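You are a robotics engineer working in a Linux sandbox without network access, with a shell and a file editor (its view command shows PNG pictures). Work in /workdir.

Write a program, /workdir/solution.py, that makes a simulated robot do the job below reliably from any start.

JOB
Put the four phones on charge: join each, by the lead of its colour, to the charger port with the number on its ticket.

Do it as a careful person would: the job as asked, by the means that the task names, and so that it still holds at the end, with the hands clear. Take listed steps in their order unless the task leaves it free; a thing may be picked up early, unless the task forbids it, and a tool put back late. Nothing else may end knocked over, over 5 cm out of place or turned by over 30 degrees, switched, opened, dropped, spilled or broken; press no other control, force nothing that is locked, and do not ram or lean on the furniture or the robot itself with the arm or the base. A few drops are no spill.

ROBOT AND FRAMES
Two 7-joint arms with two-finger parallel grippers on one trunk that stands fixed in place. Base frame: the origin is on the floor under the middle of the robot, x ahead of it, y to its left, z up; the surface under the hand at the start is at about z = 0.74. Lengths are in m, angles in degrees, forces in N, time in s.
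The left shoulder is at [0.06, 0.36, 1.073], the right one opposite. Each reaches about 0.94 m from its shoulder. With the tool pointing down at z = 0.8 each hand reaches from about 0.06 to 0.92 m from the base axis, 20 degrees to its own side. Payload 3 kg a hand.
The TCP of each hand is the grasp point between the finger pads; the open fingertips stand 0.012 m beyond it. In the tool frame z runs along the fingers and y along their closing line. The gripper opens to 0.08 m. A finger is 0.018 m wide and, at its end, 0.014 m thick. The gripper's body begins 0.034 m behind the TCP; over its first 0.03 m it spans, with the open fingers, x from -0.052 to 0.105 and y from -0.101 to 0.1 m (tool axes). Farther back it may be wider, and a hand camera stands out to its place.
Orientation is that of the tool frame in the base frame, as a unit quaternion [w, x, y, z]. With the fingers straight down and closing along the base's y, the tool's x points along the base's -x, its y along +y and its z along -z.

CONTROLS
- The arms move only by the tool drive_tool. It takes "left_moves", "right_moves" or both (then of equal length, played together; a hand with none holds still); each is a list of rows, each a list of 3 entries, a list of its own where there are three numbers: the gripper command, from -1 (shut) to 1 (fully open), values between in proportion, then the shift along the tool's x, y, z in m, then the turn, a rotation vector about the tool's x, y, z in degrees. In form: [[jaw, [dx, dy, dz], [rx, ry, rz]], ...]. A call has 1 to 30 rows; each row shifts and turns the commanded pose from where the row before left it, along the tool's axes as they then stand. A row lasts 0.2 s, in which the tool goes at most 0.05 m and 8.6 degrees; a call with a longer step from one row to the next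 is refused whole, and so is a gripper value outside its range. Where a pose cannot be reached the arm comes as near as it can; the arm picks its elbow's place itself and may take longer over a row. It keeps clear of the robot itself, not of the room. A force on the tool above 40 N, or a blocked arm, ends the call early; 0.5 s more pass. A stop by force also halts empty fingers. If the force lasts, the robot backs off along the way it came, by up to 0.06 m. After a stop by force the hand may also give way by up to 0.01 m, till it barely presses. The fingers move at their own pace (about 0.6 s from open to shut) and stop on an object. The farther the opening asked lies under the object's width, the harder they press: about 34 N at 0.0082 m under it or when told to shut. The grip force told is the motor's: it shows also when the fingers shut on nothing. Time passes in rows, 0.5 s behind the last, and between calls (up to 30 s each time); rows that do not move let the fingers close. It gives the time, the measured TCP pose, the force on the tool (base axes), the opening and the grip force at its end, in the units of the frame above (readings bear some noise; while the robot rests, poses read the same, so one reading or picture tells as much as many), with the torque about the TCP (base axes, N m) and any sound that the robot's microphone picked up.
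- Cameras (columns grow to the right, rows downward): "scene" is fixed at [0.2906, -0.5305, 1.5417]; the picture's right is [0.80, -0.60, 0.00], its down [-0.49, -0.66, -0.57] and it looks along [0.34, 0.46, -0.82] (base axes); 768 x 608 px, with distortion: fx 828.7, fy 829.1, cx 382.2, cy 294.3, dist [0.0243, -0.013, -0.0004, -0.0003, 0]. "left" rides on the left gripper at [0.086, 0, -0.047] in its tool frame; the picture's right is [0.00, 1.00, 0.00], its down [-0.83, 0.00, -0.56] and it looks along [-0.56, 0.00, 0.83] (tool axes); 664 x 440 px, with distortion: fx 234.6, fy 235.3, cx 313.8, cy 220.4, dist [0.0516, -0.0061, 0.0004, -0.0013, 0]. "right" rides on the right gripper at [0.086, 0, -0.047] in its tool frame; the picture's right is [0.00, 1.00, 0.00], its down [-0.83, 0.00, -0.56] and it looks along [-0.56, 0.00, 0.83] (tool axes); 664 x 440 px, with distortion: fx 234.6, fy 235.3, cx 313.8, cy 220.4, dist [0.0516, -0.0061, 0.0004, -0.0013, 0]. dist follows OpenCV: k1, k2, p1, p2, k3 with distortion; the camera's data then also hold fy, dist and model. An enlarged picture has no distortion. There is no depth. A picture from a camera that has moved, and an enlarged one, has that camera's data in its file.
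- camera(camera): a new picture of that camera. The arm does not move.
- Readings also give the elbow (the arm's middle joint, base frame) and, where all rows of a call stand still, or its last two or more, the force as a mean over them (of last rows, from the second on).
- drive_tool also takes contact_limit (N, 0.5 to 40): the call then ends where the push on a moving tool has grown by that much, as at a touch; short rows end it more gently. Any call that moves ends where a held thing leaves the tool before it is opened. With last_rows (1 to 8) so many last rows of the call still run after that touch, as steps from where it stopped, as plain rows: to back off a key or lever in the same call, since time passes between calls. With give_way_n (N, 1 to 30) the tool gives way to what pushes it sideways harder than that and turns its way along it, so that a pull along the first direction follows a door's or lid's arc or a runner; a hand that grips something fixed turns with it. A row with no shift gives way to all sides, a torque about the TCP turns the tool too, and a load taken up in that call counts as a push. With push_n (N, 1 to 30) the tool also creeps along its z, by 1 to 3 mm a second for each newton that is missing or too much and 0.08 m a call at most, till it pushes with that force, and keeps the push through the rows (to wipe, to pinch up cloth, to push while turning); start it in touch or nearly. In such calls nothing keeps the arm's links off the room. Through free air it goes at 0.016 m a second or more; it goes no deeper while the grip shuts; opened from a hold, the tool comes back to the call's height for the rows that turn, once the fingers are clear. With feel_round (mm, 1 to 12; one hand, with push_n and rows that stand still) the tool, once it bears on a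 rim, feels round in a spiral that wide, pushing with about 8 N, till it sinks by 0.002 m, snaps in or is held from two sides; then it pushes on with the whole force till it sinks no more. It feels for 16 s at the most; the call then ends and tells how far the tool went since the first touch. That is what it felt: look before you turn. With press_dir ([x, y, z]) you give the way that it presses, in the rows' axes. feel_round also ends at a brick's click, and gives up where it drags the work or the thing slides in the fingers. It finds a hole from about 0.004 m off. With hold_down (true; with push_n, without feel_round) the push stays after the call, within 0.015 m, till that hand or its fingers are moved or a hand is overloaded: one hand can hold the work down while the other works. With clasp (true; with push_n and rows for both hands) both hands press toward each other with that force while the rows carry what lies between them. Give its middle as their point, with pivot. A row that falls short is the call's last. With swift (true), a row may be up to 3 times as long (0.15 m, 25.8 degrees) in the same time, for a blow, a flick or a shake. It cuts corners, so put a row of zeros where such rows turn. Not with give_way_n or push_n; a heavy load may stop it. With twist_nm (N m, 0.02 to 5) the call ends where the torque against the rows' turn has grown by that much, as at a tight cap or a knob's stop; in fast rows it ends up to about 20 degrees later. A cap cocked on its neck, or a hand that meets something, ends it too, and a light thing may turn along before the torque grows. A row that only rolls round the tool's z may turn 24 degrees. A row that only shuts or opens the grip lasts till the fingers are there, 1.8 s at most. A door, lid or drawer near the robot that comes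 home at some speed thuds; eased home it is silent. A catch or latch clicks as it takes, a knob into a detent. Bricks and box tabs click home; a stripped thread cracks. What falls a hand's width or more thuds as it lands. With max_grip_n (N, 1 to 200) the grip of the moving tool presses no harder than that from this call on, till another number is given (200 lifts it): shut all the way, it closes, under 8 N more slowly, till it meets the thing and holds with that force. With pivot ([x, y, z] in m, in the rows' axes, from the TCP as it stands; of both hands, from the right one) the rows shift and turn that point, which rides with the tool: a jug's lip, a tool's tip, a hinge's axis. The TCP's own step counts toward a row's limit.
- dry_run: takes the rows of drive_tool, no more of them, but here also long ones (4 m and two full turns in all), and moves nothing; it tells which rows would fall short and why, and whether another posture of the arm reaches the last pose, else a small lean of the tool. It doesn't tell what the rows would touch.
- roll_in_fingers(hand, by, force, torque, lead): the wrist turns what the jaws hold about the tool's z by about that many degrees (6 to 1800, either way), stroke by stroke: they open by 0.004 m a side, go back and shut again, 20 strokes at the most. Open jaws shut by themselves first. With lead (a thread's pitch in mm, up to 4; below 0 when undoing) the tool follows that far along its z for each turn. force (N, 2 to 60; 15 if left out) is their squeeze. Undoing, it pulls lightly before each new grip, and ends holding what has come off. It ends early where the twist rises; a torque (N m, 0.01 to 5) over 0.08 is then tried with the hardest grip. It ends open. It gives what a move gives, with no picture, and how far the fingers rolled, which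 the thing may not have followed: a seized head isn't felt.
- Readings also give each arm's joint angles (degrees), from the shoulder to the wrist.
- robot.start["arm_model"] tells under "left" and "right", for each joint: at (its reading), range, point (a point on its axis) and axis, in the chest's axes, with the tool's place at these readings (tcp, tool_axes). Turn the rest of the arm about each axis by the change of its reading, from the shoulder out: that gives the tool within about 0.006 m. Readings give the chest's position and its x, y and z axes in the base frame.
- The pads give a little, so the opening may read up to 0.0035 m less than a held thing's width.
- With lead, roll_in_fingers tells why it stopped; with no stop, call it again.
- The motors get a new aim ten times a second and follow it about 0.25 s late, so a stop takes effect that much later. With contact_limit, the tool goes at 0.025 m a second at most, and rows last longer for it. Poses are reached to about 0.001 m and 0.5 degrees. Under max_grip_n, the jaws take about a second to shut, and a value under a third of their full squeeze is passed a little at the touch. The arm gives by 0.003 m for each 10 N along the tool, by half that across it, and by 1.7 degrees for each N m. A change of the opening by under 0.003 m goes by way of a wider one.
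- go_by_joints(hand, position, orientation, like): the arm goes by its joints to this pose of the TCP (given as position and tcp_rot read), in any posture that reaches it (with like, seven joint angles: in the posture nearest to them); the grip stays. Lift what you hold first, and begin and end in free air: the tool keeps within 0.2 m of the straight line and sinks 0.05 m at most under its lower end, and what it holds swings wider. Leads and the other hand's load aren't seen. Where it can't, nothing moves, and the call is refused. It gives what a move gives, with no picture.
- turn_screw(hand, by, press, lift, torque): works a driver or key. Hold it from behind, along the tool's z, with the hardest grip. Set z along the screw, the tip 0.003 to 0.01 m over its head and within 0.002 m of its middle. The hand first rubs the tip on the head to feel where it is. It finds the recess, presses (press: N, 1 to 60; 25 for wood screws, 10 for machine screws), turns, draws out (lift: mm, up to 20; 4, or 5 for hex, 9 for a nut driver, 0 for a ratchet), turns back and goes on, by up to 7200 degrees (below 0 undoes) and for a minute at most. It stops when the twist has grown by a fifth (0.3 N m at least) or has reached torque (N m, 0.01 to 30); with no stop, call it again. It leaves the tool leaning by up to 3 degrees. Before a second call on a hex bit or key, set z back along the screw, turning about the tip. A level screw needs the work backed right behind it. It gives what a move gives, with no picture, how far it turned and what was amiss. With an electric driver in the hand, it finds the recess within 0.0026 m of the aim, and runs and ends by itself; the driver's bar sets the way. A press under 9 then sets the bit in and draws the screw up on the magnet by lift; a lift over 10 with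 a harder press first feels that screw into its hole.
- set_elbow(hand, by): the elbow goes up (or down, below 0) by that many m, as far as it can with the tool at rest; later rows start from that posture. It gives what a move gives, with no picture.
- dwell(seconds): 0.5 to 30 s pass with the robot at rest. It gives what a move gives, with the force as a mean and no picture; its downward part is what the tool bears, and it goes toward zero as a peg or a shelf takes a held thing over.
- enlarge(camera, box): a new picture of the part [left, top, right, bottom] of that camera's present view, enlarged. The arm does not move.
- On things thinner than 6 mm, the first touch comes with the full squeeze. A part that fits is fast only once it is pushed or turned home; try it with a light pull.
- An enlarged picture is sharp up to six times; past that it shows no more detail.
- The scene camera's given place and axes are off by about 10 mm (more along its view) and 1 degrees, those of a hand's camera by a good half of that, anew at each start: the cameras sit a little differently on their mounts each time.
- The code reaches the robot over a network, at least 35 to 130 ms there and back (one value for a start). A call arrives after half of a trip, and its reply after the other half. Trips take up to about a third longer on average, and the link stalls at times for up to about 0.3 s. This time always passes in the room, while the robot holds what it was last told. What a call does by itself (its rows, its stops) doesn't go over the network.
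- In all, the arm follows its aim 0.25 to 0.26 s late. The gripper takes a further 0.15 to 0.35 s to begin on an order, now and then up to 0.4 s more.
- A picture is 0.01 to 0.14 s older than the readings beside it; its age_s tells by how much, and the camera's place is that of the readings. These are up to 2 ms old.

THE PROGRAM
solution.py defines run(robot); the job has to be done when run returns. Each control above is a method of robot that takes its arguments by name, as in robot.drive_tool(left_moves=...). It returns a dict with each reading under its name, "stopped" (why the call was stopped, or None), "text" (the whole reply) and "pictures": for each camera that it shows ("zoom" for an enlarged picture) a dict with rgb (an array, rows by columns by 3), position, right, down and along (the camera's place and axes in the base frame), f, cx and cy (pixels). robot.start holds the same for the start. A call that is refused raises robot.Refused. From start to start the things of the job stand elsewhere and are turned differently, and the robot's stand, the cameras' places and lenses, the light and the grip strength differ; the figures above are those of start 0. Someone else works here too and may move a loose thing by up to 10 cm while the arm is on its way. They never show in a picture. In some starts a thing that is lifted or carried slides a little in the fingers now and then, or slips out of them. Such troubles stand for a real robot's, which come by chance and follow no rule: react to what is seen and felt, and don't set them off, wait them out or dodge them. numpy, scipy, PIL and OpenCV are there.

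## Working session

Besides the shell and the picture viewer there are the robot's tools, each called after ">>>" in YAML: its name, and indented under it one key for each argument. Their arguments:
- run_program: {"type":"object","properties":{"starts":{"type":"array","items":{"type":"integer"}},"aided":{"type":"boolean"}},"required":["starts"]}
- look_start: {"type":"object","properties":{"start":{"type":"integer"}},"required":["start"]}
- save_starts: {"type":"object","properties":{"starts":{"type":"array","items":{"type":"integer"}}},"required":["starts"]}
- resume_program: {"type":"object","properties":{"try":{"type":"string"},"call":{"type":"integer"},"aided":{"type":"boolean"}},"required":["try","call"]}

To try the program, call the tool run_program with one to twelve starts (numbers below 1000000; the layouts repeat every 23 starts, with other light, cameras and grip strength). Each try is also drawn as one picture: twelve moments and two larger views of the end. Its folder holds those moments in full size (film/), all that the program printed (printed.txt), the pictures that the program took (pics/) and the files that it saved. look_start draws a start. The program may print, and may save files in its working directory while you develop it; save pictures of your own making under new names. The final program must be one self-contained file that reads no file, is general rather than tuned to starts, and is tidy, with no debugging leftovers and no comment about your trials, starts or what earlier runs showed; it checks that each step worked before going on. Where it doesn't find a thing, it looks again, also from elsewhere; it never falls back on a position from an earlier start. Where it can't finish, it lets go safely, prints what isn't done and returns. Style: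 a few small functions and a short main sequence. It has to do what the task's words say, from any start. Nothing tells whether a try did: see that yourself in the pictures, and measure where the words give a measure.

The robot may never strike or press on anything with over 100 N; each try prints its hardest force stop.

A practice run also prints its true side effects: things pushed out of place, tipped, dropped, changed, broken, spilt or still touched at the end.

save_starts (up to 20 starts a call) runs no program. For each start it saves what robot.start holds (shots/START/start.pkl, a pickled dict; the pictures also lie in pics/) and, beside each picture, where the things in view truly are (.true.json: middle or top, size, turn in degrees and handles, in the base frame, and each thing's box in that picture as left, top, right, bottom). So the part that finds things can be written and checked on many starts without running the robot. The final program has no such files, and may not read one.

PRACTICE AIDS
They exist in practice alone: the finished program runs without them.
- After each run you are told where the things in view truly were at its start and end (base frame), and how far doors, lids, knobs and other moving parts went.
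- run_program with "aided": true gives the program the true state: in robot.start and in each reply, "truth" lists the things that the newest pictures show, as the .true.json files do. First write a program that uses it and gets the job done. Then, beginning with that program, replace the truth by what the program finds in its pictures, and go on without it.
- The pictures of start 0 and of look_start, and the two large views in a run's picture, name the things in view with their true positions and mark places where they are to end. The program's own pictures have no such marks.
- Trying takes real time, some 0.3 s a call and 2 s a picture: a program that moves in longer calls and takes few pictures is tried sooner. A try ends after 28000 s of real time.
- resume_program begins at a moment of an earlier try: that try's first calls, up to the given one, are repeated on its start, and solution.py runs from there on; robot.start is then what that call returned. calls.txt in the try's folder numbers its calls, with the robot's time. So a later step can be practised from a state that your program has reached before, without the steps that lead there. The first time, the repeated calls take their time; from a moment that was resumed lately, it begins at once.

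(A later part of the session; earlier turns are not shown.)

```bash
cd /workdir && cat src/e_act.py
```

```text
# ---------------------------------------------------------------- choosing a grasp

@dataclass
class Grasp:
    position: np.ndarray
    angles: tuple
    opening: float  # of the jaws on the way down
    widths: tuple  # the least and the most that they should read when shut
    yaw: float  # the way from the fingers to the plug's tongue
    ahead: float  # how far that way the plug's middle is
    hold: np.ndarray = None  # how the plug will sit in the fingers, if it can go into its port that way
    cost: float = 0.0


HAND_BODY = np.vstack([box_points((-0.021, 0.021), (-0.101, 0.101), (-0.044, -0.034)),
                       box_points((-0.053, -0.03), (-0.02, 0.02), (-0.06, -0.052)),
                       box_points((0.076, 0.108), (-0.014, 0.014), (-0.06, -0.04))])


def hand_is_clear(hand, rack, position, angles, opening, margin=0.003):
    """Whether the arm reaches the pose, with hand and fingers clear of the table and the rack."""
    fingers = [box_points((-0.009, 0.009), (-opening / 2 - out, opening / 2 + out), (z, z))
               for out, z in ((0.014, 0.012), (0.017, -0.01), (0.026, -0.03))]
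    points = position + np.vstack([HAND_BODY, *fingers]) @ tool_axes(*angles).T
    below = rack.height(points, margin)
    return (hand.spare_reach(position, angles) > 0.012
            and np.all(points[:, 2] - hand.table >= np.where(below > 0, below + 0.002, -0.001)))


def wrist_yaw(hand, position, yaw):
    """That direction as the angle to which the wrist can turn, or None."""
    inward = -hand.side * (yaw - yaw_of(position - hand.shoulder))
    turn = (inward + 97) % 360 - 97
    return yaw - hand.side * (turn - inward) if turn < 190 else None


def clutter_at(plan, others, spot, yaw, inner, opening):
    """Square millimetres of leads under the fingers, and of other leads between them."""
    def area(layer, ys):
        points = box_points((-0.01, 0.01), ys, (0, 0), 0.001)
        points = turned(np.vstack([points, points * [1, -1, 1]]), yaw) + [*spot[:2], plan.origin[2]]
        return np.sum(plan.at(layer, points) > 0.5)

    under = inner, opening / 2 + 0.015
    return max(0, area(plan.clutter, under) + area(others, (0, inner)) - 3) + area(~plan.seen, under) / 100


def fingertips_down(hand, spot, angles, opening, gap):
    """The grasp point's place at which the fingertips stand at spot, gap above the table."""
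    axes = tool_axes(*angles)
    lowest = np.abs(axes[2, :2]) @ [0.009, opening / 2 + 0.014]
    return np.array([*spot[:2], hand.table + gap + lowest]) - 0.012 * axes[:, 2]


def seated_pose(hand, rack, name, hold):
    """The hand's position and angles when the plug, held like that, is in its port."""
    angles = (rack.yaw, hold[2], 0)
    middle = rack.port(*name, hand) - BODY[name[1]][0] / 2 * rack.inward
    return middle - tool_axes(*angles) @ [hold[0], 0, hold[1]], angles


def can_insert(hand, rack, name, hold):
    pose = seated_pose(hand, rack, name, hold)
    return -5 < hold[2] < 32 and hand_is_clear(hand, rack, *pose, BODY[name[1]][1], margin=0.0005)


def body_grasps(hand, rack, plug, plan, tolerated):
    """Ways to take a plug by its body, with no more clutter in the fingers' way than is tolerated."""
    width, others = BODY[plug.kind][1], plan.others(plug.colour)
    for turn, back in product((0, 12, -12, 24, -24, 180, 165, 195), (0.003, 0, 0.006, 0.009)):
        spot, skew = plug.place - back * heading(plug.yaw), abs(np.sin(np.radians(turn)))
        yaw, opening = wrist_yaw(hand, spot, plug.yaw + turn), width + 0.007 + 0.03 * skew
        clutter = clutter_at(plan, others, spot, plug.yaw + turn, width / 2 + 0.002 + 0.014 * skew, opening)
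        if yaw is None or int(clutter) > tolerated:
            continue
        for pitch, roll in product((PITCH, 17, 3, STEEP), (0, 4, -4, 7, -7)):
            angles = (yaw, pitch, roll)
            position = fingertips_down(hand, spot, angles, opening, 0.0013)
            if hand_is_clear(hand, rack, position, angles, opening):
                x, _, z = (plug.place - position) @ tool_axes(*angles)
                hold, backward = np.array([x, z, pitch]), abs(turn) > 90
                fit = not backward and can_insert(hand, rack, plug.name, hold)
                cost = (2 * clutter + 30 * skew + 15 * (backward + (not fit)) + abs(pitch - PITCH) / 3 + roll ** 2 / 3
                        + 800 * abs(back - 0.003))
                yield Grasp(position, angles, opening, (0.006, width + 0.0025), yaw - 180 * backward, back,
                            hold if fit else None, cost)


def lead_grasps(hand, rack, colour, plan, path, unseen, tolerated):
    """Ways to take a lead along a path that starts that unseen length behind a plug's middle."""
    others, opening = plan.others(colour), 0.017
    for k in range(4, len(path) - 2):
        spot, along, ahead = path[k], yaw_of(path[k - 2] - path[k + 2]), unseen + k * STRIDE
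        clutter = clutter_at(plan, others, spot, along, 0.0075, opening)
        if int(clutter) > tolerated or rack.local(spot)[0] < rack.edge + 0.008:
            continue
        bend = wrapped(yaw_of(path[max(0, k - 20)] - spot) - along)
        widths = (0.001, 0.0056 if ahead > 0.036 else 0.008)  # near the plug, the fingers may meet its sleeve
        for turn, pitch in product((0, 180), (0, PITCH, 20)):
            angles = (wrist_yaw(hand, spot, along + turn), pitch, 0)
            position = fingertips_down(hand, spot, (along + turn, pitch, 0), opening, 0.0003)
            if angles[0] is not None and hand_is_clear(hand, rack, position, angles, opening):
                cost = 40 + 150 * ahead + turn / 30 + pitch / 2 + 2 * clutter
                yield Grasp(position, angles, opening, widths, angles[0] - turn + bend, ahead, None, cost)


def choose(hand, grasps):
    """The best grasp, or None; one near to an earlier try counts as worse."""
    def cost(grasp):
        return grasp.cost + 12 * sum(distance(grasp.position, place) < 0.009 for place in hand.tried)

    return min(grasps, key=cost, default=None)


# ---------------------------------------------------------------- choosing places on the table

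def reach_at(hand, rack, places, pitch=PITCH):
    return hand.spare_reach(places + 0.01 * UP, (rack.yaw, pitch, 0))


def reach_to_port(hand, rack, name):
    return reach_at(hand, rack, rack.port(*name) - 0.018 * rack.inward, STEEP)


def is_served(hands, rack, name, spots):
    """For each spot, whether one hand can take a plug from there to its port."""
    return np.any([(reach_at(hand, rack, spots) > 0.04) & (reach_to_port(hand, rack, name) > 0.018)
                   for hand in hands], axis=0)


def table_spots(hand, rack):
    """Places before and beside the rack, and how far each is from it."""
    local = box_points((rack.edge + 0.04, -0.05), (-rack.half_width - LANE, rack.half_width + LANE), (0, 0))
    gaps = np.hypot(local[:, 0], np.maximum(abs(local[:, 1]) - rack.half_width, 0))
    return turned(local, rack.yaw) + [*rack.middle[:2], hand.table + 0.004], gaps


def room_at(plans, spots, lifted=None):
    """How far each spot is from the leads, but for the lifted one."""
    rooms = []
    for plan in plans:
        bare = (plan.others(lifted) < 0.5).astype(np.uint8)
        rooms.append(plan.pixel * plan.at(cv2.distanceTransform(bare, cv2.DIST_L2, 3), spots))
    return np.choose(np.argmin([distance(spots, plan.eye) for plan in plans], axis=0), rooms)


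def before_port(rack, name):
    return rack.port(*name) - 0.11 * rack.inward


def landing_place(rack, plans, hand, colour, earlier):
    """A bare place toward its phone for a lead's narrow plug to land, while the wide one is taken to the charger."""
    spots, gaps = table_spots(hand, rack)
    ideal = rack.place(-0.09, rack.local(rack.port(colour, "wide"))[1] + 0.195 * rack.way(colour))
    costs = (-room_at(plans, spots, colour).clip(max=0.045)
             + 0.4 * distance(spots[:, :2], ideal[:2])
             + (0.07 - gaps).clip(min=0)
             + (-0.05 - reach_at(hand, rack, spots)).clip(min=0)
             + sum(0.03 * (distance(spots, place) < 0.025) for place in earlier))
    note("layout", (colour, "narrow"), hand.name, costs.min() * 1000, np.round(np.array(rack.local(spots[costs.argmin()])) * 1000), 0)
    return spots[costs.argmin()]


def free_spot(hands, rack, plans, hand, plug, partner):
    """A bare place for a held plug, from which it can be taken to its port."""
    spots, gaps = table_spots(hand, rack)
    costs = (-room_at(plans, spots).clip(max=0.04)
             + 0.03 * distance(spots, plug.place)
             + 0.4 * (0.115 - gaps).clip(min=0)
             + 0.2 * (rack.edge + 0.09 - rack.local(spots)[0]).clip(min=0)
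             + 0.3 * (distance(spots, partner) - SPAN).clip(min=0)
             + (reach_at(hand, rack, spots) < 0.04)
             + 0.05 * ~is_served(hands, rack, plug.name, spots))
    note("lay", np.round(np.array(rack.local(spots[costs.argmin()])) * 1000))
    return spots[costs.argmin()]


def free_area(hands, rack, plans, hand, colour, lane):
    """The middle of a place with room for a whole lead, about as far to the left as lane."""
    spots = table_spots(hand, rack)[0]
    depth, left = rack.local(spots)
    costs = (-room_at(plans, spots, colour).clip(max=0.09)
             + 0.2 * abs(left - lane)
             + abs(depth - rack.edge - 0.115)
             + (reach_at(hand, rack, spots) < 0.04)
             + 0.05 * ~is_served(hands, rack, (colour, "wide"), spots))
    note("lay aside", np.round(np.array(rack.local(spots[costs.argmin()])) * 1000))
    return spots[costs.argmin()]


# ---------------------------------------------------------------- handling plugs

def come_down(hand, position, angles, opening):
    """Lower the fingers to a position, from straight above."""
    hand.jaw = opening / 0.04 - 1
    hand.move(np.array([*position[:2], hand.table + CARRY_HEIGHT]), angles)
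    for height, tolerance in ((0.03, 0.002), (0.011, 0.0008)):
        hand.move(position + height * UP, step=0.02)
        hand.settle(position + height * UP, tolerance)
    reply = hand.move(position, step=0.0015, contact_limit=5)
    note("down", (hand.position - position) * 1000, hand.force, bool(reply["stopped"]))
    if (reply["stopped"] or hand.force[2] > 3) and hand.position[2] > position[2] + 0.002:
        raise Trouble("the fingers came down on something")
    if hand.force[2] > 2.5:
        hand.move(hand.position + 0.0003 * hand.force[2] * UP)


def take(hand, grasp):
    """Shut the fingers on a plug or a lead, and make sure of it by their opening."""
    if grasp is None:
        raise NoGrasp("the fingers can't get at the plug or its lead")
    note("grasp", hand.name, round(grasp.cost), np.round(grasp.angles), "ahead", grasp.ahead * 1000, grasp.hold is not None)
    hand.tried.append(grasp.position)
    come_down(hand, grasp.position, grasp.angles, grasp.opening)
    hand.grip(0)
    note("gripped", hand.opening, hand.force)
    if not grasp.widths[0] < hand.opening < grasp.widths[1]:
        hand.move(hand.position + 0.002 * UP)
        hand.grip(max(grasp.opening, hand.opening + 0.004))
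        raise Trouble("the fingers shut on something other than expected")


def let_go(hand, rack):
    """Open the fingers a little and, as soon as there is room, wide, so that nothing stays hanging in them."""
    hand.grip(min(0.08, hand.opening + 0.007))
    hand.move(hand.position + 0.02 * UP, step=0.012)
    if not hand_is_clear(hand, rack, hand.position, hand.angles, 0.045):
        hand.rise(step=0.012)
    hand.grip(max(0.045, hand.opening))
    hand.rise(step=0.02)


def carry(hand, waypoints, step=0.02):
    """Move what is held through the waypoints, and make sure that it is still there."""
    held = hand.opening
    hand.follow(waypoints, step=step)
    if hand.opening < max(0.001, held - 0.003):
        raise Trouble("the plug slipped out of the fingers")


def carry_to(hand, rack, position, angles):
    """Take what is held to a place in front of the rack, going round the rack's ends."""
    too_near = rack.local(hand.position)[0] + 0.07
    round_about = too_near > 0.01 and distance(position, hand.position) > 0.1
    carry(hand, [(hand.position - too_near * rack.inward, hand.angles)] * int(round_about) + [(position, angles)])


def hanging_pose(hand, place, height, grasp):
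    """The pose from which a held lead hangs down over a place; it leaves the fingers sideways."""
    yaw = yaw_of(place - hand.shoulder)
    for pitch in (40, 55, 70):
        offset = 0.058 * np.cos(np.radians(pitch)) * heading(yaw + grasp.yaw - grasp.angles[0])
        position, angles = np.array([*(place + offset)[:2], hand.table + height]), np.array([yaw, pitch, 0])
        if hand.spare_reach(position, angles) > 0.02:
            break
    return hand.within_reach(position, angles), angles


def bow(start, end, bulge, length):
    """Places on a curve of that length, bowed out the way of bulge, and the part of it that each has behind it."""
    t = np.linspace(0, 1, 13)[:, None]
    for size in np.arange(0, 1, 0.02):
        places = start + (end - start) * t * t * (3 - 2 * t) + size * t * (1 - t) * bulge
        lengths = np.append(0, np.cumsum(distance(places[1:, :2], places[:-1, :2])))
        if lengths[-1] >= length:
            break
    return places, lengths / lengths[-1]


def lay_out(hand, rack, grasp, landing, end):
    """Lift a lead clear of all others and lay it on top of them, from the landing place to over the end."""
    length, here = max(HANG - grasp.ahead, grasp.ahead), rack.place(-0.1, rack.local(hand.position)[1])
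    first_places = bow(landing, end, -rack.inward, length - CARRY_HEIGHT)[0][[0, 2]]
    touch = landing + 0.022 * heading(yaw_of(first_places[0] - first_places[1]))
    carry(hand, [hanging_pose(hand, place, length + 0.1, grasp) for place in (here, touch)], step=0.017)
    hand.read(hand.robot.dwell(seconds=3))
    top, angles = hanging_pose(hand, touch, length, grasp)
    places, parts = bow(top, np.array([*end[:2], hand.table + CARRY_HEIGHT]), -rack.inward, length - CARRY_HEIGHT)
    places[:, 2] = top[2] + parts * (CARRY_HEIGHT - length)
    carry(hand, list(zip(places, angles + parts[:, None] * ([rack.yaw, PITCH, 0] - angles))), step=0.015)


def set_down(hand, rack, position):
    hand.move(position + 0.008 * UP, step=0.015)
    hand.move(position, step=0.002, contact_limit=5)
    let_go(hand, rack)


def lay_down(hand, rack, spot, grasp):
    """Lay the held plug at spot, turned toward the rack as far as the wrist allows."""
    for yaw in sorted(rack.yaw + np.arange(-180, 180, 15), key=lambda yaw: abs(yaw - rack.yaw)):
        fingers = spot - min(0.9 * grasp.ahead, 0.07) * heading(yaw)
        angles = (wrist_yaw(hand, fingers, yaw + grasp.angles[0] - grasp.yaw), grasp.angles[1], 0)
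        if angles[0] is None:
            continue
        position = fingertips_down(hand, fingers, angles, grasp.opening, 0.002)
        if hand_is_clear(hand, rack, position, angles, grasp.opening):
            above = position + min(0.02, 0.3 * grasp.ahead) * heading(yaw)
            carry_to(hand, rack, np.array([*above[:2], hand.table + CARRY_HEIGHT]), angles)
            return set_down(hand, rack, position)
    raise Trouble("the hand has no room to lay the plug down")


def measure_hold(hand, rack, plug, hold):
    """How the plug sits in the fingers, seen against the table in front of its port; None if it doesn't show."""
    angles = (rack.yaw, -18, 0)
    for aside in (0, 0.025, -0.025):
        place = before_port(rack, plug.name) + aside * rack.left + 0.035 * UP
        carry_to(hand, rack, hand.within_reach(place, angles), angles)
        seen = see_hold(hand.look(hand.grip_box), plug, hold)
        if seen is not None:
            return seen
    return None


def push_home(hand, rack, plug, hold, aim):
    """Line the plug up with its port, aim to the left and up from there, and push; whether it snapped in."""
    home, angles = seated_pose(hand, rack, plug.name, hold)
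    ready = home - (TONGUE[plug.kind] + 0.005) * rack.inward + aim[0] * rack.left + aim[1] * UP
    above = ready + 0.035 * UP - 0.003 * rack.inward
    carry_to(hand, rack, above, angles)
    hand.settle(above, 0.002)
    hand.move(ready, step=0.015)
    hand.settle(ready, 0.0006)
    reply = hand.move(hand.position + (TONGUE[plug.kind] + 0.014) * rack.inward, step=0.002, contact_limit=18)
    note("push", plug.name, (hand.position - home) * 1000, "snap" in reply["text"], hand.force)
    if "snap" in reply["text"]:
        return True
    carry(hand, [(ready, angles), (above, angles)], step=0.007)
    return False


def insert(hand, rack, plug, hold):
    """Put the held plug into its port; whether that worked. If not, it is still held."""
    for aim in ((0, 0.0007), (0, 0.002), (0, -0.001), (0.0017, 0.0007), (-0.0017, 0.0007)):
        hold = measure_hold(hand, rack, plug, hold)
        if hold is None or not can_insert(hand, rack, plug.name, hold):
            return False
        if push_home(hand, rack, plug, hold, aim):
            rack.seated.add(plug.name)
            let_go(hand, rack)
            return True
    return False


def take_at_port(hand, rack, name):
    """Shut the fingers on a plug in its port. From here on it no longer counts as seated."""
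    rack.seated.discard(name)
    width, hold = BODY[name[1]][1], np.array([-0.004, 0.01, PITCH])
    grasp = Grasp(*seated_pose(hand, rack, name, hold), 0.025 if name[1] == "wide" else 0.04,
                  (width - 0.003, width + 0.002), rack.yaw, 0.003, hold)
    take(hand, grasp)
    return grasp


def press_again(hand, rack, name):
    """Press a plug that has come loose in its port home again."""
    grasp = take_at_port(hand, rack, name)
    if not hand.move(grasp.position + 0.012 * rack.inward, step=0.002, contact_limit=18)["stopped"]:
        raise Trouble("the plug did not come up against its port")
    note("pressed", name, hand.opening, (hand.position - grasp.position) * 1000)
    rack.seated.add(name)
    let_go(hand, rack)


def come_free(hand, rack):
    """After a trouble: set down whatever the hand holds, in front of the rack, and lift the hand."""
    if hand.jaw == -1:
        hand.read(hand.robot.dwell(seconds=1))
        if hand.opening > 0.001:
            spot = rack.place(-0.115, rack.local(hand.position)[1])
            angles = (hand.angles[0], PITCH, 0)
            position = hand.within_reach(fingertips_down(hand, spot, angles, hand.opening, 0.003), angles)
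            hand.move(np.array([*position[:2], hand.position[2] + 0.005]), angles, step=0.015)
            set_down(hand, rack, position)
        else:
            let_go(hand, rack)
    hand.rise()
```

```bash
cd /workdir && cat src/a_head.py src/z_main.py
```

```text
"""Join each phone, by the lead of its colour, to the charger port named on its ticket.

Lengths are in metres, angles in degrees and forces in newtons, in the robot's base frame.
"""
from contextlib import suppress
from dataclasses import dataclass, field, replace
from functools import cached_property
from itertools import combinations, product

import cv2
import numpy as np
from scipy.ndimage import median_filter
from scipy.optimize import least_squares, linear_sum_assignment
from scipy.spatial.transform import Rotation

HUES = {"red": (-12, 20), "green": (88, 178), "blue": (177, 267), "yellow": (32, 76)}  # from, to
SATURATION = {"red": 0.75, "yellow": 0.85, "green": 0.6, "blue": 0.72}
TABLE_Z = 0.74
PORT_HEIGHT, PHONE_HEIGHT, CHARGER_HEIGHT = 0.046, 0.0525, 0.085
PORT_SPACING = 0.036
BODY = {"wide": (0.026, 0.016, 0.008), "narrow": (0.024, 0.012, 0.008)}  # length, width, thickness
TONGUE = {"wide": 0.009, "narrow": 0.007}
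SLEEVE = 0.009  # length of the sleeve behind a plug's body
HANG = 0.42  # how far a lead that is held by one plug hangs down
SPAN = 0.30  # how far apart a lead's plugs may be with the lead still slack
STRIDE = 0.004  # between the places of a traced lead
CARRY_HEIGHT = 0.105  # of the grasp point over the table: the fingertips then clear the charger
PITCH, STEEP = 10, 24  # usual and greatest forward lean of the fingers: it adds reach and clears the charger
LANE = 0.185  # width of table that a lead takes up when it is laid aside
EASY_JOINTS = [0, 20, 0, 110, 0, 50, 0]  # the arm's posture with the elbow straight up
UP = np.array([0.0, 0.0, 1.0])


class Trouble(Exception):
    """A step did not work; the text says how."""


class NoGrasp(Trouble):
    """There is no way to get the fingers round a plug or its lead."""


def heading(yaw):
    angle = np.radians(yaw)
    return np.stack([np.cos(angle), np.sin(angle), 0 * angle], -1)


def yaw_of(direction):
    return np.degrees(np.arctan2(direction[1], direction[0]))


def turned(points, yaw):
    return points @ np.array([heading(yaw), heading(yaw + 90), UP])


def wrapped(angle):
    return (angle + 180) % 360 - 180


def distance(a, b):
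    return np.linalg.norm(np.subtract(a, b), axis=-1)


def box_points(xs, ys, zs, step=0.01):
    ranges = [np.linspace(low, high, int(np.ceil((high - low) / step)) + 1) for low, high in (xs, ys, zs)]
    return np.stack(np.meshgrid(*ranges), -1).reshape(-1, 3)


def tool_axes(yaw, pitch, roll=0.0):
    """Fingers down, swung forward by pitch and sideways by roll, the whole turned by yaw."""
    return Rotation.from_euler("ZXY", [yaw, roll, 180 - pitch], degrees=True).as_matrix()


def grid(origin, step_down, step_right, shape):
    """Points of a plane, laid out like the pixels of a picture."""
    rows, columns = np.mgrid[:shape[0], :shape[1]]
    return origin + rows[..., None] * np.asarray(step_down) + columns[..., None] * np.asarray(step_right)


def best_match(image, template):
    """Score and sub-pixel (row, column) of the template's middle where it fits best."""
    score = cv2.matchTemplate(image, template, cv2.TM_CCOEFF_NORMED)
    r, c = np.unravel_index(score.argmax(), score.shape)
    if not (0 < r < score.shape[0] - 1 and 0 < c < score.shape[1] - 1):
        return 0.0, None
    before, after = score[[r - 1, r], [c, c - 1]], score[[r + 1, r], [c, c + 1]]
    shift = (after - before) / (2 * (2 * score[r, c] - before - after) + 1e-9)
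    return float(score[r, c]), np.array([r, c]) + shift + (np.array(template.shape) - 1) / 2


# ---------------------------------------------------------------- the job

@dataclass(eq=False)
class Lead:
    colour: str
    plugs: dict = field(default_factory=dict)  # by kind, the loose plugs that the last survey showed
    landings: list = field(default_factory=list)  # where its free plug has been set down so far
    put_aside: int = 0  # how often it was laid aside
    tries: int = 0  # rounds since it last got on
    rounds: int = 0  # rounds in all

    def seated(self, rack):
        return [(self.colour, kind) for kind in BODY if (self.colour, kind) in rack.seated]

    def ports(self, rack):
        """How far to the left its ports are."""
        return np.array([rack.local(rack.port(self.colour, kind))[1] for kind in BODY])

    def places(self, rack):
        """How far to the left its loose plugs lie."""
        return np.array([rack.local(plug.place)[1] for plug in self.plugs.values()])


def next_step(rack, todo):
    """The lead to work on and, if it is to be laid aside, the lane in which it is to wait.

    All leads are laid aside first. They are plugged in from the middle outward, so that each finds bare table.
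    """
    order = sorted(todo, key=lambda lead: (lead.rounds // 12, not lead.seated(rack), abs(lead.ports(rack)).sum()))

    def must_move(lead, least=0.0):
        ports = [left for earlier in order[:order.index(lead)] for left in earlier.ports(rack)]
        low, high = min(ports, default=np.inf) - 0.045, max(ports, default=-np.inf) + 0.045
        in_the_way = any(abs(left) < least or low < left < high for left in lead.places(rack))
        return lead.put_aside == 0 or (in_the_way and lead.put_aside < 3)

    loose = [lead for lead in todo if lead.plugs and not lead.seated(rack)]
    loose.sort(key=lambda lead: lead.places(rack).mean())
    split = np.clip(sum(lead.places(rack).mean() < 0 for lead in loose), len(loose) - 2, 2)
    for side, row in ((1, loose[split:]), (-1, loose[:split][::-1])):  # each row from the middle outward
        if not order[0].seated(rack) and any(map(must_move, row)):
            outer = len(row) == 2 and must_move(row[1], rack.half_width + LANE / 2)
            return row[int(outer)], side * (rack.half_width + outer * LANE)
    return order[0], None


def hand_for(hands, rack, plug, lane=None):
    """The hand that best takes a plug to its port or to a lane, or else the one that best reaches the plug."""
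    def ease(hand):
        awkward = wrist_yaw(hand, plug.place, plug.yaw) is None
        goal = (reach_to_port(hand, rack, plug.name) if lane is None
                else reach_at(hand, rack, rack.place(-0.1, lane)))
        both = min(goal, reach_at(hand, rack, plug.place))
        return (1, both - 0.1 * awkward) if both > 0.018 else (0, reach_at(hand, rack, plug.place))

    return max(hands, key=ease)


def call_up(hands, hand):
    """The hand, with the other one out of its way."""
    hands[hand is hands[0]].park()
    return hand


def pick_up(hand, rack, sought, tries, strides):
    """Look closely at a plug and lift it by its body, or else by its lead up to so many strides behind it."""
    tolerated = 2 + 2 * max(0, tries - 4)
    plug, plan = look_closely(hand, rack, sought)
    if plug is None and tries == 0:
        raise Trouble(f"the {sought.kind} {sought.colour} plug is not where it was")
    grasps = list(body_grasps(hand, rack, plug, plan, tolerated)) if plug and not plug.on_edge else []
    plug = plug or sought
    path = trace_lead(plan, plug.colour, plug.place - 0.012 * heading(plug.yaw), plug.yaw + 180)[:strides]
    SHOWPATH(plan, path)
    grasp = choose(hand, grasps + list(lead_grasps(hand, rack, plug.colour, plan, path, 0.012, tolerated)))
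    take(hand, grasp)
    if not -0.003 < hand.opening - BODY[plug.kind][1] < 0.0005:
        grasp.hold = None  # not held by its flat sides
    hand.rise(step=0.015)
    return hand, plug, grasp


def pick_up_anywhere(hands, rack, plans, lead):
    """Lift a lead whose plugs can't be had, by the piece of it that lies most in the clear."""
    spots = table_spots(hands[0], rack)[0]
    near = np.any([plan.at(cv2.dilate(plan.colours[lead.colour], np.ones((11, 11))), spots) > 0.9
                   for plan in plans], axis=0)
    if not near.any():
        raise Trouble(f"the {lead.colour} lead is not to be seen")
    spot = spots[near][room_at(plans, spots[near], lead.colour).argmax()]
    hand = call_up(hands, max(hands, key=lambda hand: reach_at(hand, rack, spot)))
    plan = Plan(look_down(hand, rack, spot, 0.19), rack, spot, (0.12, 0.12), 0.0006)
    paths = [trace_lead(plan, lead.colour, spot, yaw) for yaw in range(0, 360, 60)]
    grasp = choose(hand, [grasp for path in paths
                          for grasp in lead_grasps(hand, rack, lead.colour, plan, path, 0.08, lead.tries)])
    take(hand, grasp)
    hand.rise(step=0.015)
    return hand, Plug(lead.colour, "narrow", spot, grasp.yaw), grasp


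def unplug(hands, rack, name):
    hand = call_up(hands, max(hands, key=lambda hand: reach_to_port(hand, rack, name)))
    grasp = take_at_port(hand, rack, name)
    carry(hand, [(grasp.position - 0.02 * rack.inward, grasp.angles)], step=0.003)
    hand.noises.discard("pop")
    hand.rise(step=0.015)
    return hand, Plug(*name, rack.port(*name), rack.yaw), grasp


def take_lead(hands, rack, plans, lead, lane):
    """Get hold of a lead: by the wide plug, unless other leads crowd it; later tries take whatever can be had."""
    def merit(plug):
        room = min(room_at(plans, plug.place[None], lead.colour)[0], 0.02)
        return room + (plug.kind == "wide") * (0.008 if lane else 1)

    if lead.seated(rack):
        return unplug(hands, rack, lead.seated(rack)[0])
    if lead.tries % 5 == 4 or (not lead.plugs and lead.tries > 1):
        return pick_up_anywhere(hands, rack, plans, lead)
    if not lead.plugs:
        raise Trouble(f"no {lead.colour} plug is to be seen")
    plug = sorted(lead.plugs.values(), key=merit, reverse=True)[lead.tries % 5 // 2 % len(lead.plugs)]
    return pick_up(call_up(hands, hand_for(hands, rack, plug, lane)), rack, plug, lead.tries, 40)


def lay_aside(hand, rack, plug, grasp, middle):
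    """Lay a lead down in an open loop, its narrow plug on the side away from its phone.

    Lifted by the wide plug from there, the lead later sets its narrow plug down flat and facing the rack.
    """
    to_partner = 0.055 * rack.way(plug.colour) * (1 if plug.kind == "narrow" else -1) * rack.left
    lay_out(hand, rack, grasp, middle + to_partner + 0.025 * rack.inward, middle - to_partner)
    lay_down(hand, rack, middle - to_partner, grasp)


def start_lead(hands, rack, plans, lead, lane):
    """Lift a lead clear of all others. Its wide plug goes into the charger, or else the lead is laid aside."""
    ready = lane is None and not lead.seated(rack)
    hand, plug, grasp = take_lead(hands, rack, plans, lead, lane)
    lead.tries = -1
    if not ready or plug.kind != "wide" or grasp.hold is None:
        lead.put_aside += 1
        lane = lane or hand.side * max(rack.half_width, abs(rack.local(plug.place)[1]))
        return lay_aside(hand, rack, plug, grasp, free_area(hands, rack, plans, hand, lead.colour, lane))
    lead.landings.append(landing_place(rack, plans, hand, lead.colour, lead.landings))
    lay_out(hand, rack, grasp, lead.landings[-1], before_port(rack, plug.name))
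    if not insert(hand, rack, plug, grasp.hold):
        lay_down(hand, rack, free_spot(hands, rack, plans, hand, plug, lead.landings[-1]), grasp)


def finish_lead(hands, rack, plans, lead):
    """Put a lead's second plug into its port, or lay it where it can be taken better."""
    if not lead.plugs:
        raise Trouble(f"the loose {lead.colour} plug is not to be seen")
    sought, = lead.plugs.values()
    hand, plug, grasp = pick_up(call_up(hands, hand_for(hands, rack, sought)), rack, sought, lead.tries, 24)
    if grasp.hold is not None and insert(hand, rack, plug, grasp.hold):
        lead.tries = -1
    else:
        lay_down(hand, rack, free_spot(hands, rack, plans, hand, plug, rack.port(*lead.seated(rack)[0])), grasp)


def check_seated(hands, rack):
    """Look at each plug in its port, and press home those that may not be; one that is gone is struck off."""
    for name in sorted(rack.seated, key=lambda name: rack.port(*name)[1]):
        hand = call_up(hands, max(hands, key=lambda hand: reach_to_port(hand, rack, name)))
        if not looks_seated(hand, rack, name):
            print(f"Pressing the {name[1]} {name[0]} plug home again.")
            press_again(hand, rack, name)
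    for hand in hands:
        hand.noises.clear()


def retreat(robot, hands, rack):
    """Let go of whatever is held, and take both hands away from the rack."""
    for hand in sorted(hands, key=lambda hand: hand.position[2]):
        for _ in range(2):
            try:
                if rack:
                    come_free(hand, rack)
                hand.park()
                break
            except (Trouble, robot.Refused) as trouble:
                note("TROUBLE in retreat", trouble)
                print(f"Letting go on the spot: {trouble}.")
                hand.jaw = min(1.0, (hand.opening + 0.007) / 0.04 - 1)


def connect_leads(robot, hands, rack):
    """Work on the leads until all plugs are in their ports, or nothing helps any more."""
    shifts = [(0, 0), (-0.04, 0.05), (0.03, -0.08), (-0.08, -0.03), (0.02, 0.1)]
    leads = [Lead(colour) for colour in HUES]
    for _ in range(70):
        lead = None
        try:
            noises = hands[0].noises | hands[1].noises
            if noises:
                print(f"Checking the plugs after a {' and a '.join(sorted(noises))}.")
            if noises or len(rack.seated) == 8:
                check_seated(hands, rack)
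            todo = [lead for lead in leads if len(lead.seated(rack)) < 2]
            if all(lead.rounds >= 30 for lead in todo):
                return
            plans = survey(hands, rack, shifts[max(lead.tries for lead in todo) % len(shifts)])
            for lead in todo:
                lead.plugs = find_plugs(plans, rack, lead.colour)
            lead, lane = next_step(rack, todo)
            note("== survey", lead.colour, lead.tries, [(p.kind, np.round(np.array(rack.local(p.place)) * 1000), round(p.yaw), round(float(p.misfit), 2)) for p in lead.plugs.values()])
            if lead.seated(rack) and lead.tries < 3:
                finish_lead(hands, rack, plans, lead)
            else:
                start_lead(hands, rack, plans, lead, lane)
        except (Trouble, robot.Refused) as trouble:
            note("TROUBLE", trouble)
            print(f"Trying again: {trouble}.")
            retreat(robot, hands, rack)
            if lead and isinstance(trouble, NoGrasp):
                lead.tries += 1
        if lead:
            lead.tries, lead.rounds = lead.tries + 1, lead.rounds + 1


def find_work(robot, hands):
    """The rack with all that is to be known of it, from other viewpoints if need be; or None."""
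    for aside in (0, 0.03, -0.03, 0.015):
        try:
            return study_rack(hands, aside)
        except (Trouble, robot.Refused) as trouble:
            note("TROUBLE", trouble)
            print(f"Looking again: {trouble}.")
            retreat(robot, hands, None)
    return None


def run(robot):
    hands = [Hand(robot, "left"), Hand(robot, "right")]
    rack = find_work(robot, hands)
    if rack is None:
        print("Nothing is plugged in: the phones, the charger or the tickets could not be made out.")
        return
    _STATE["rack"] = dict(rack.__dict__); _STATE["ports"] = [h.ports for h in hands]
    connect_leads(robot, hands, rack)
    retreat(robot, hands, rack)
    note("END", len(rack.seated), set(product(HUES, BODY)) - rack.seated)
    for colour, kind in sorted(set(product(HUES, BODY)) - rack.seated):
        print(f"Not done: the {kind} {colour} plug is not in its port.")
```

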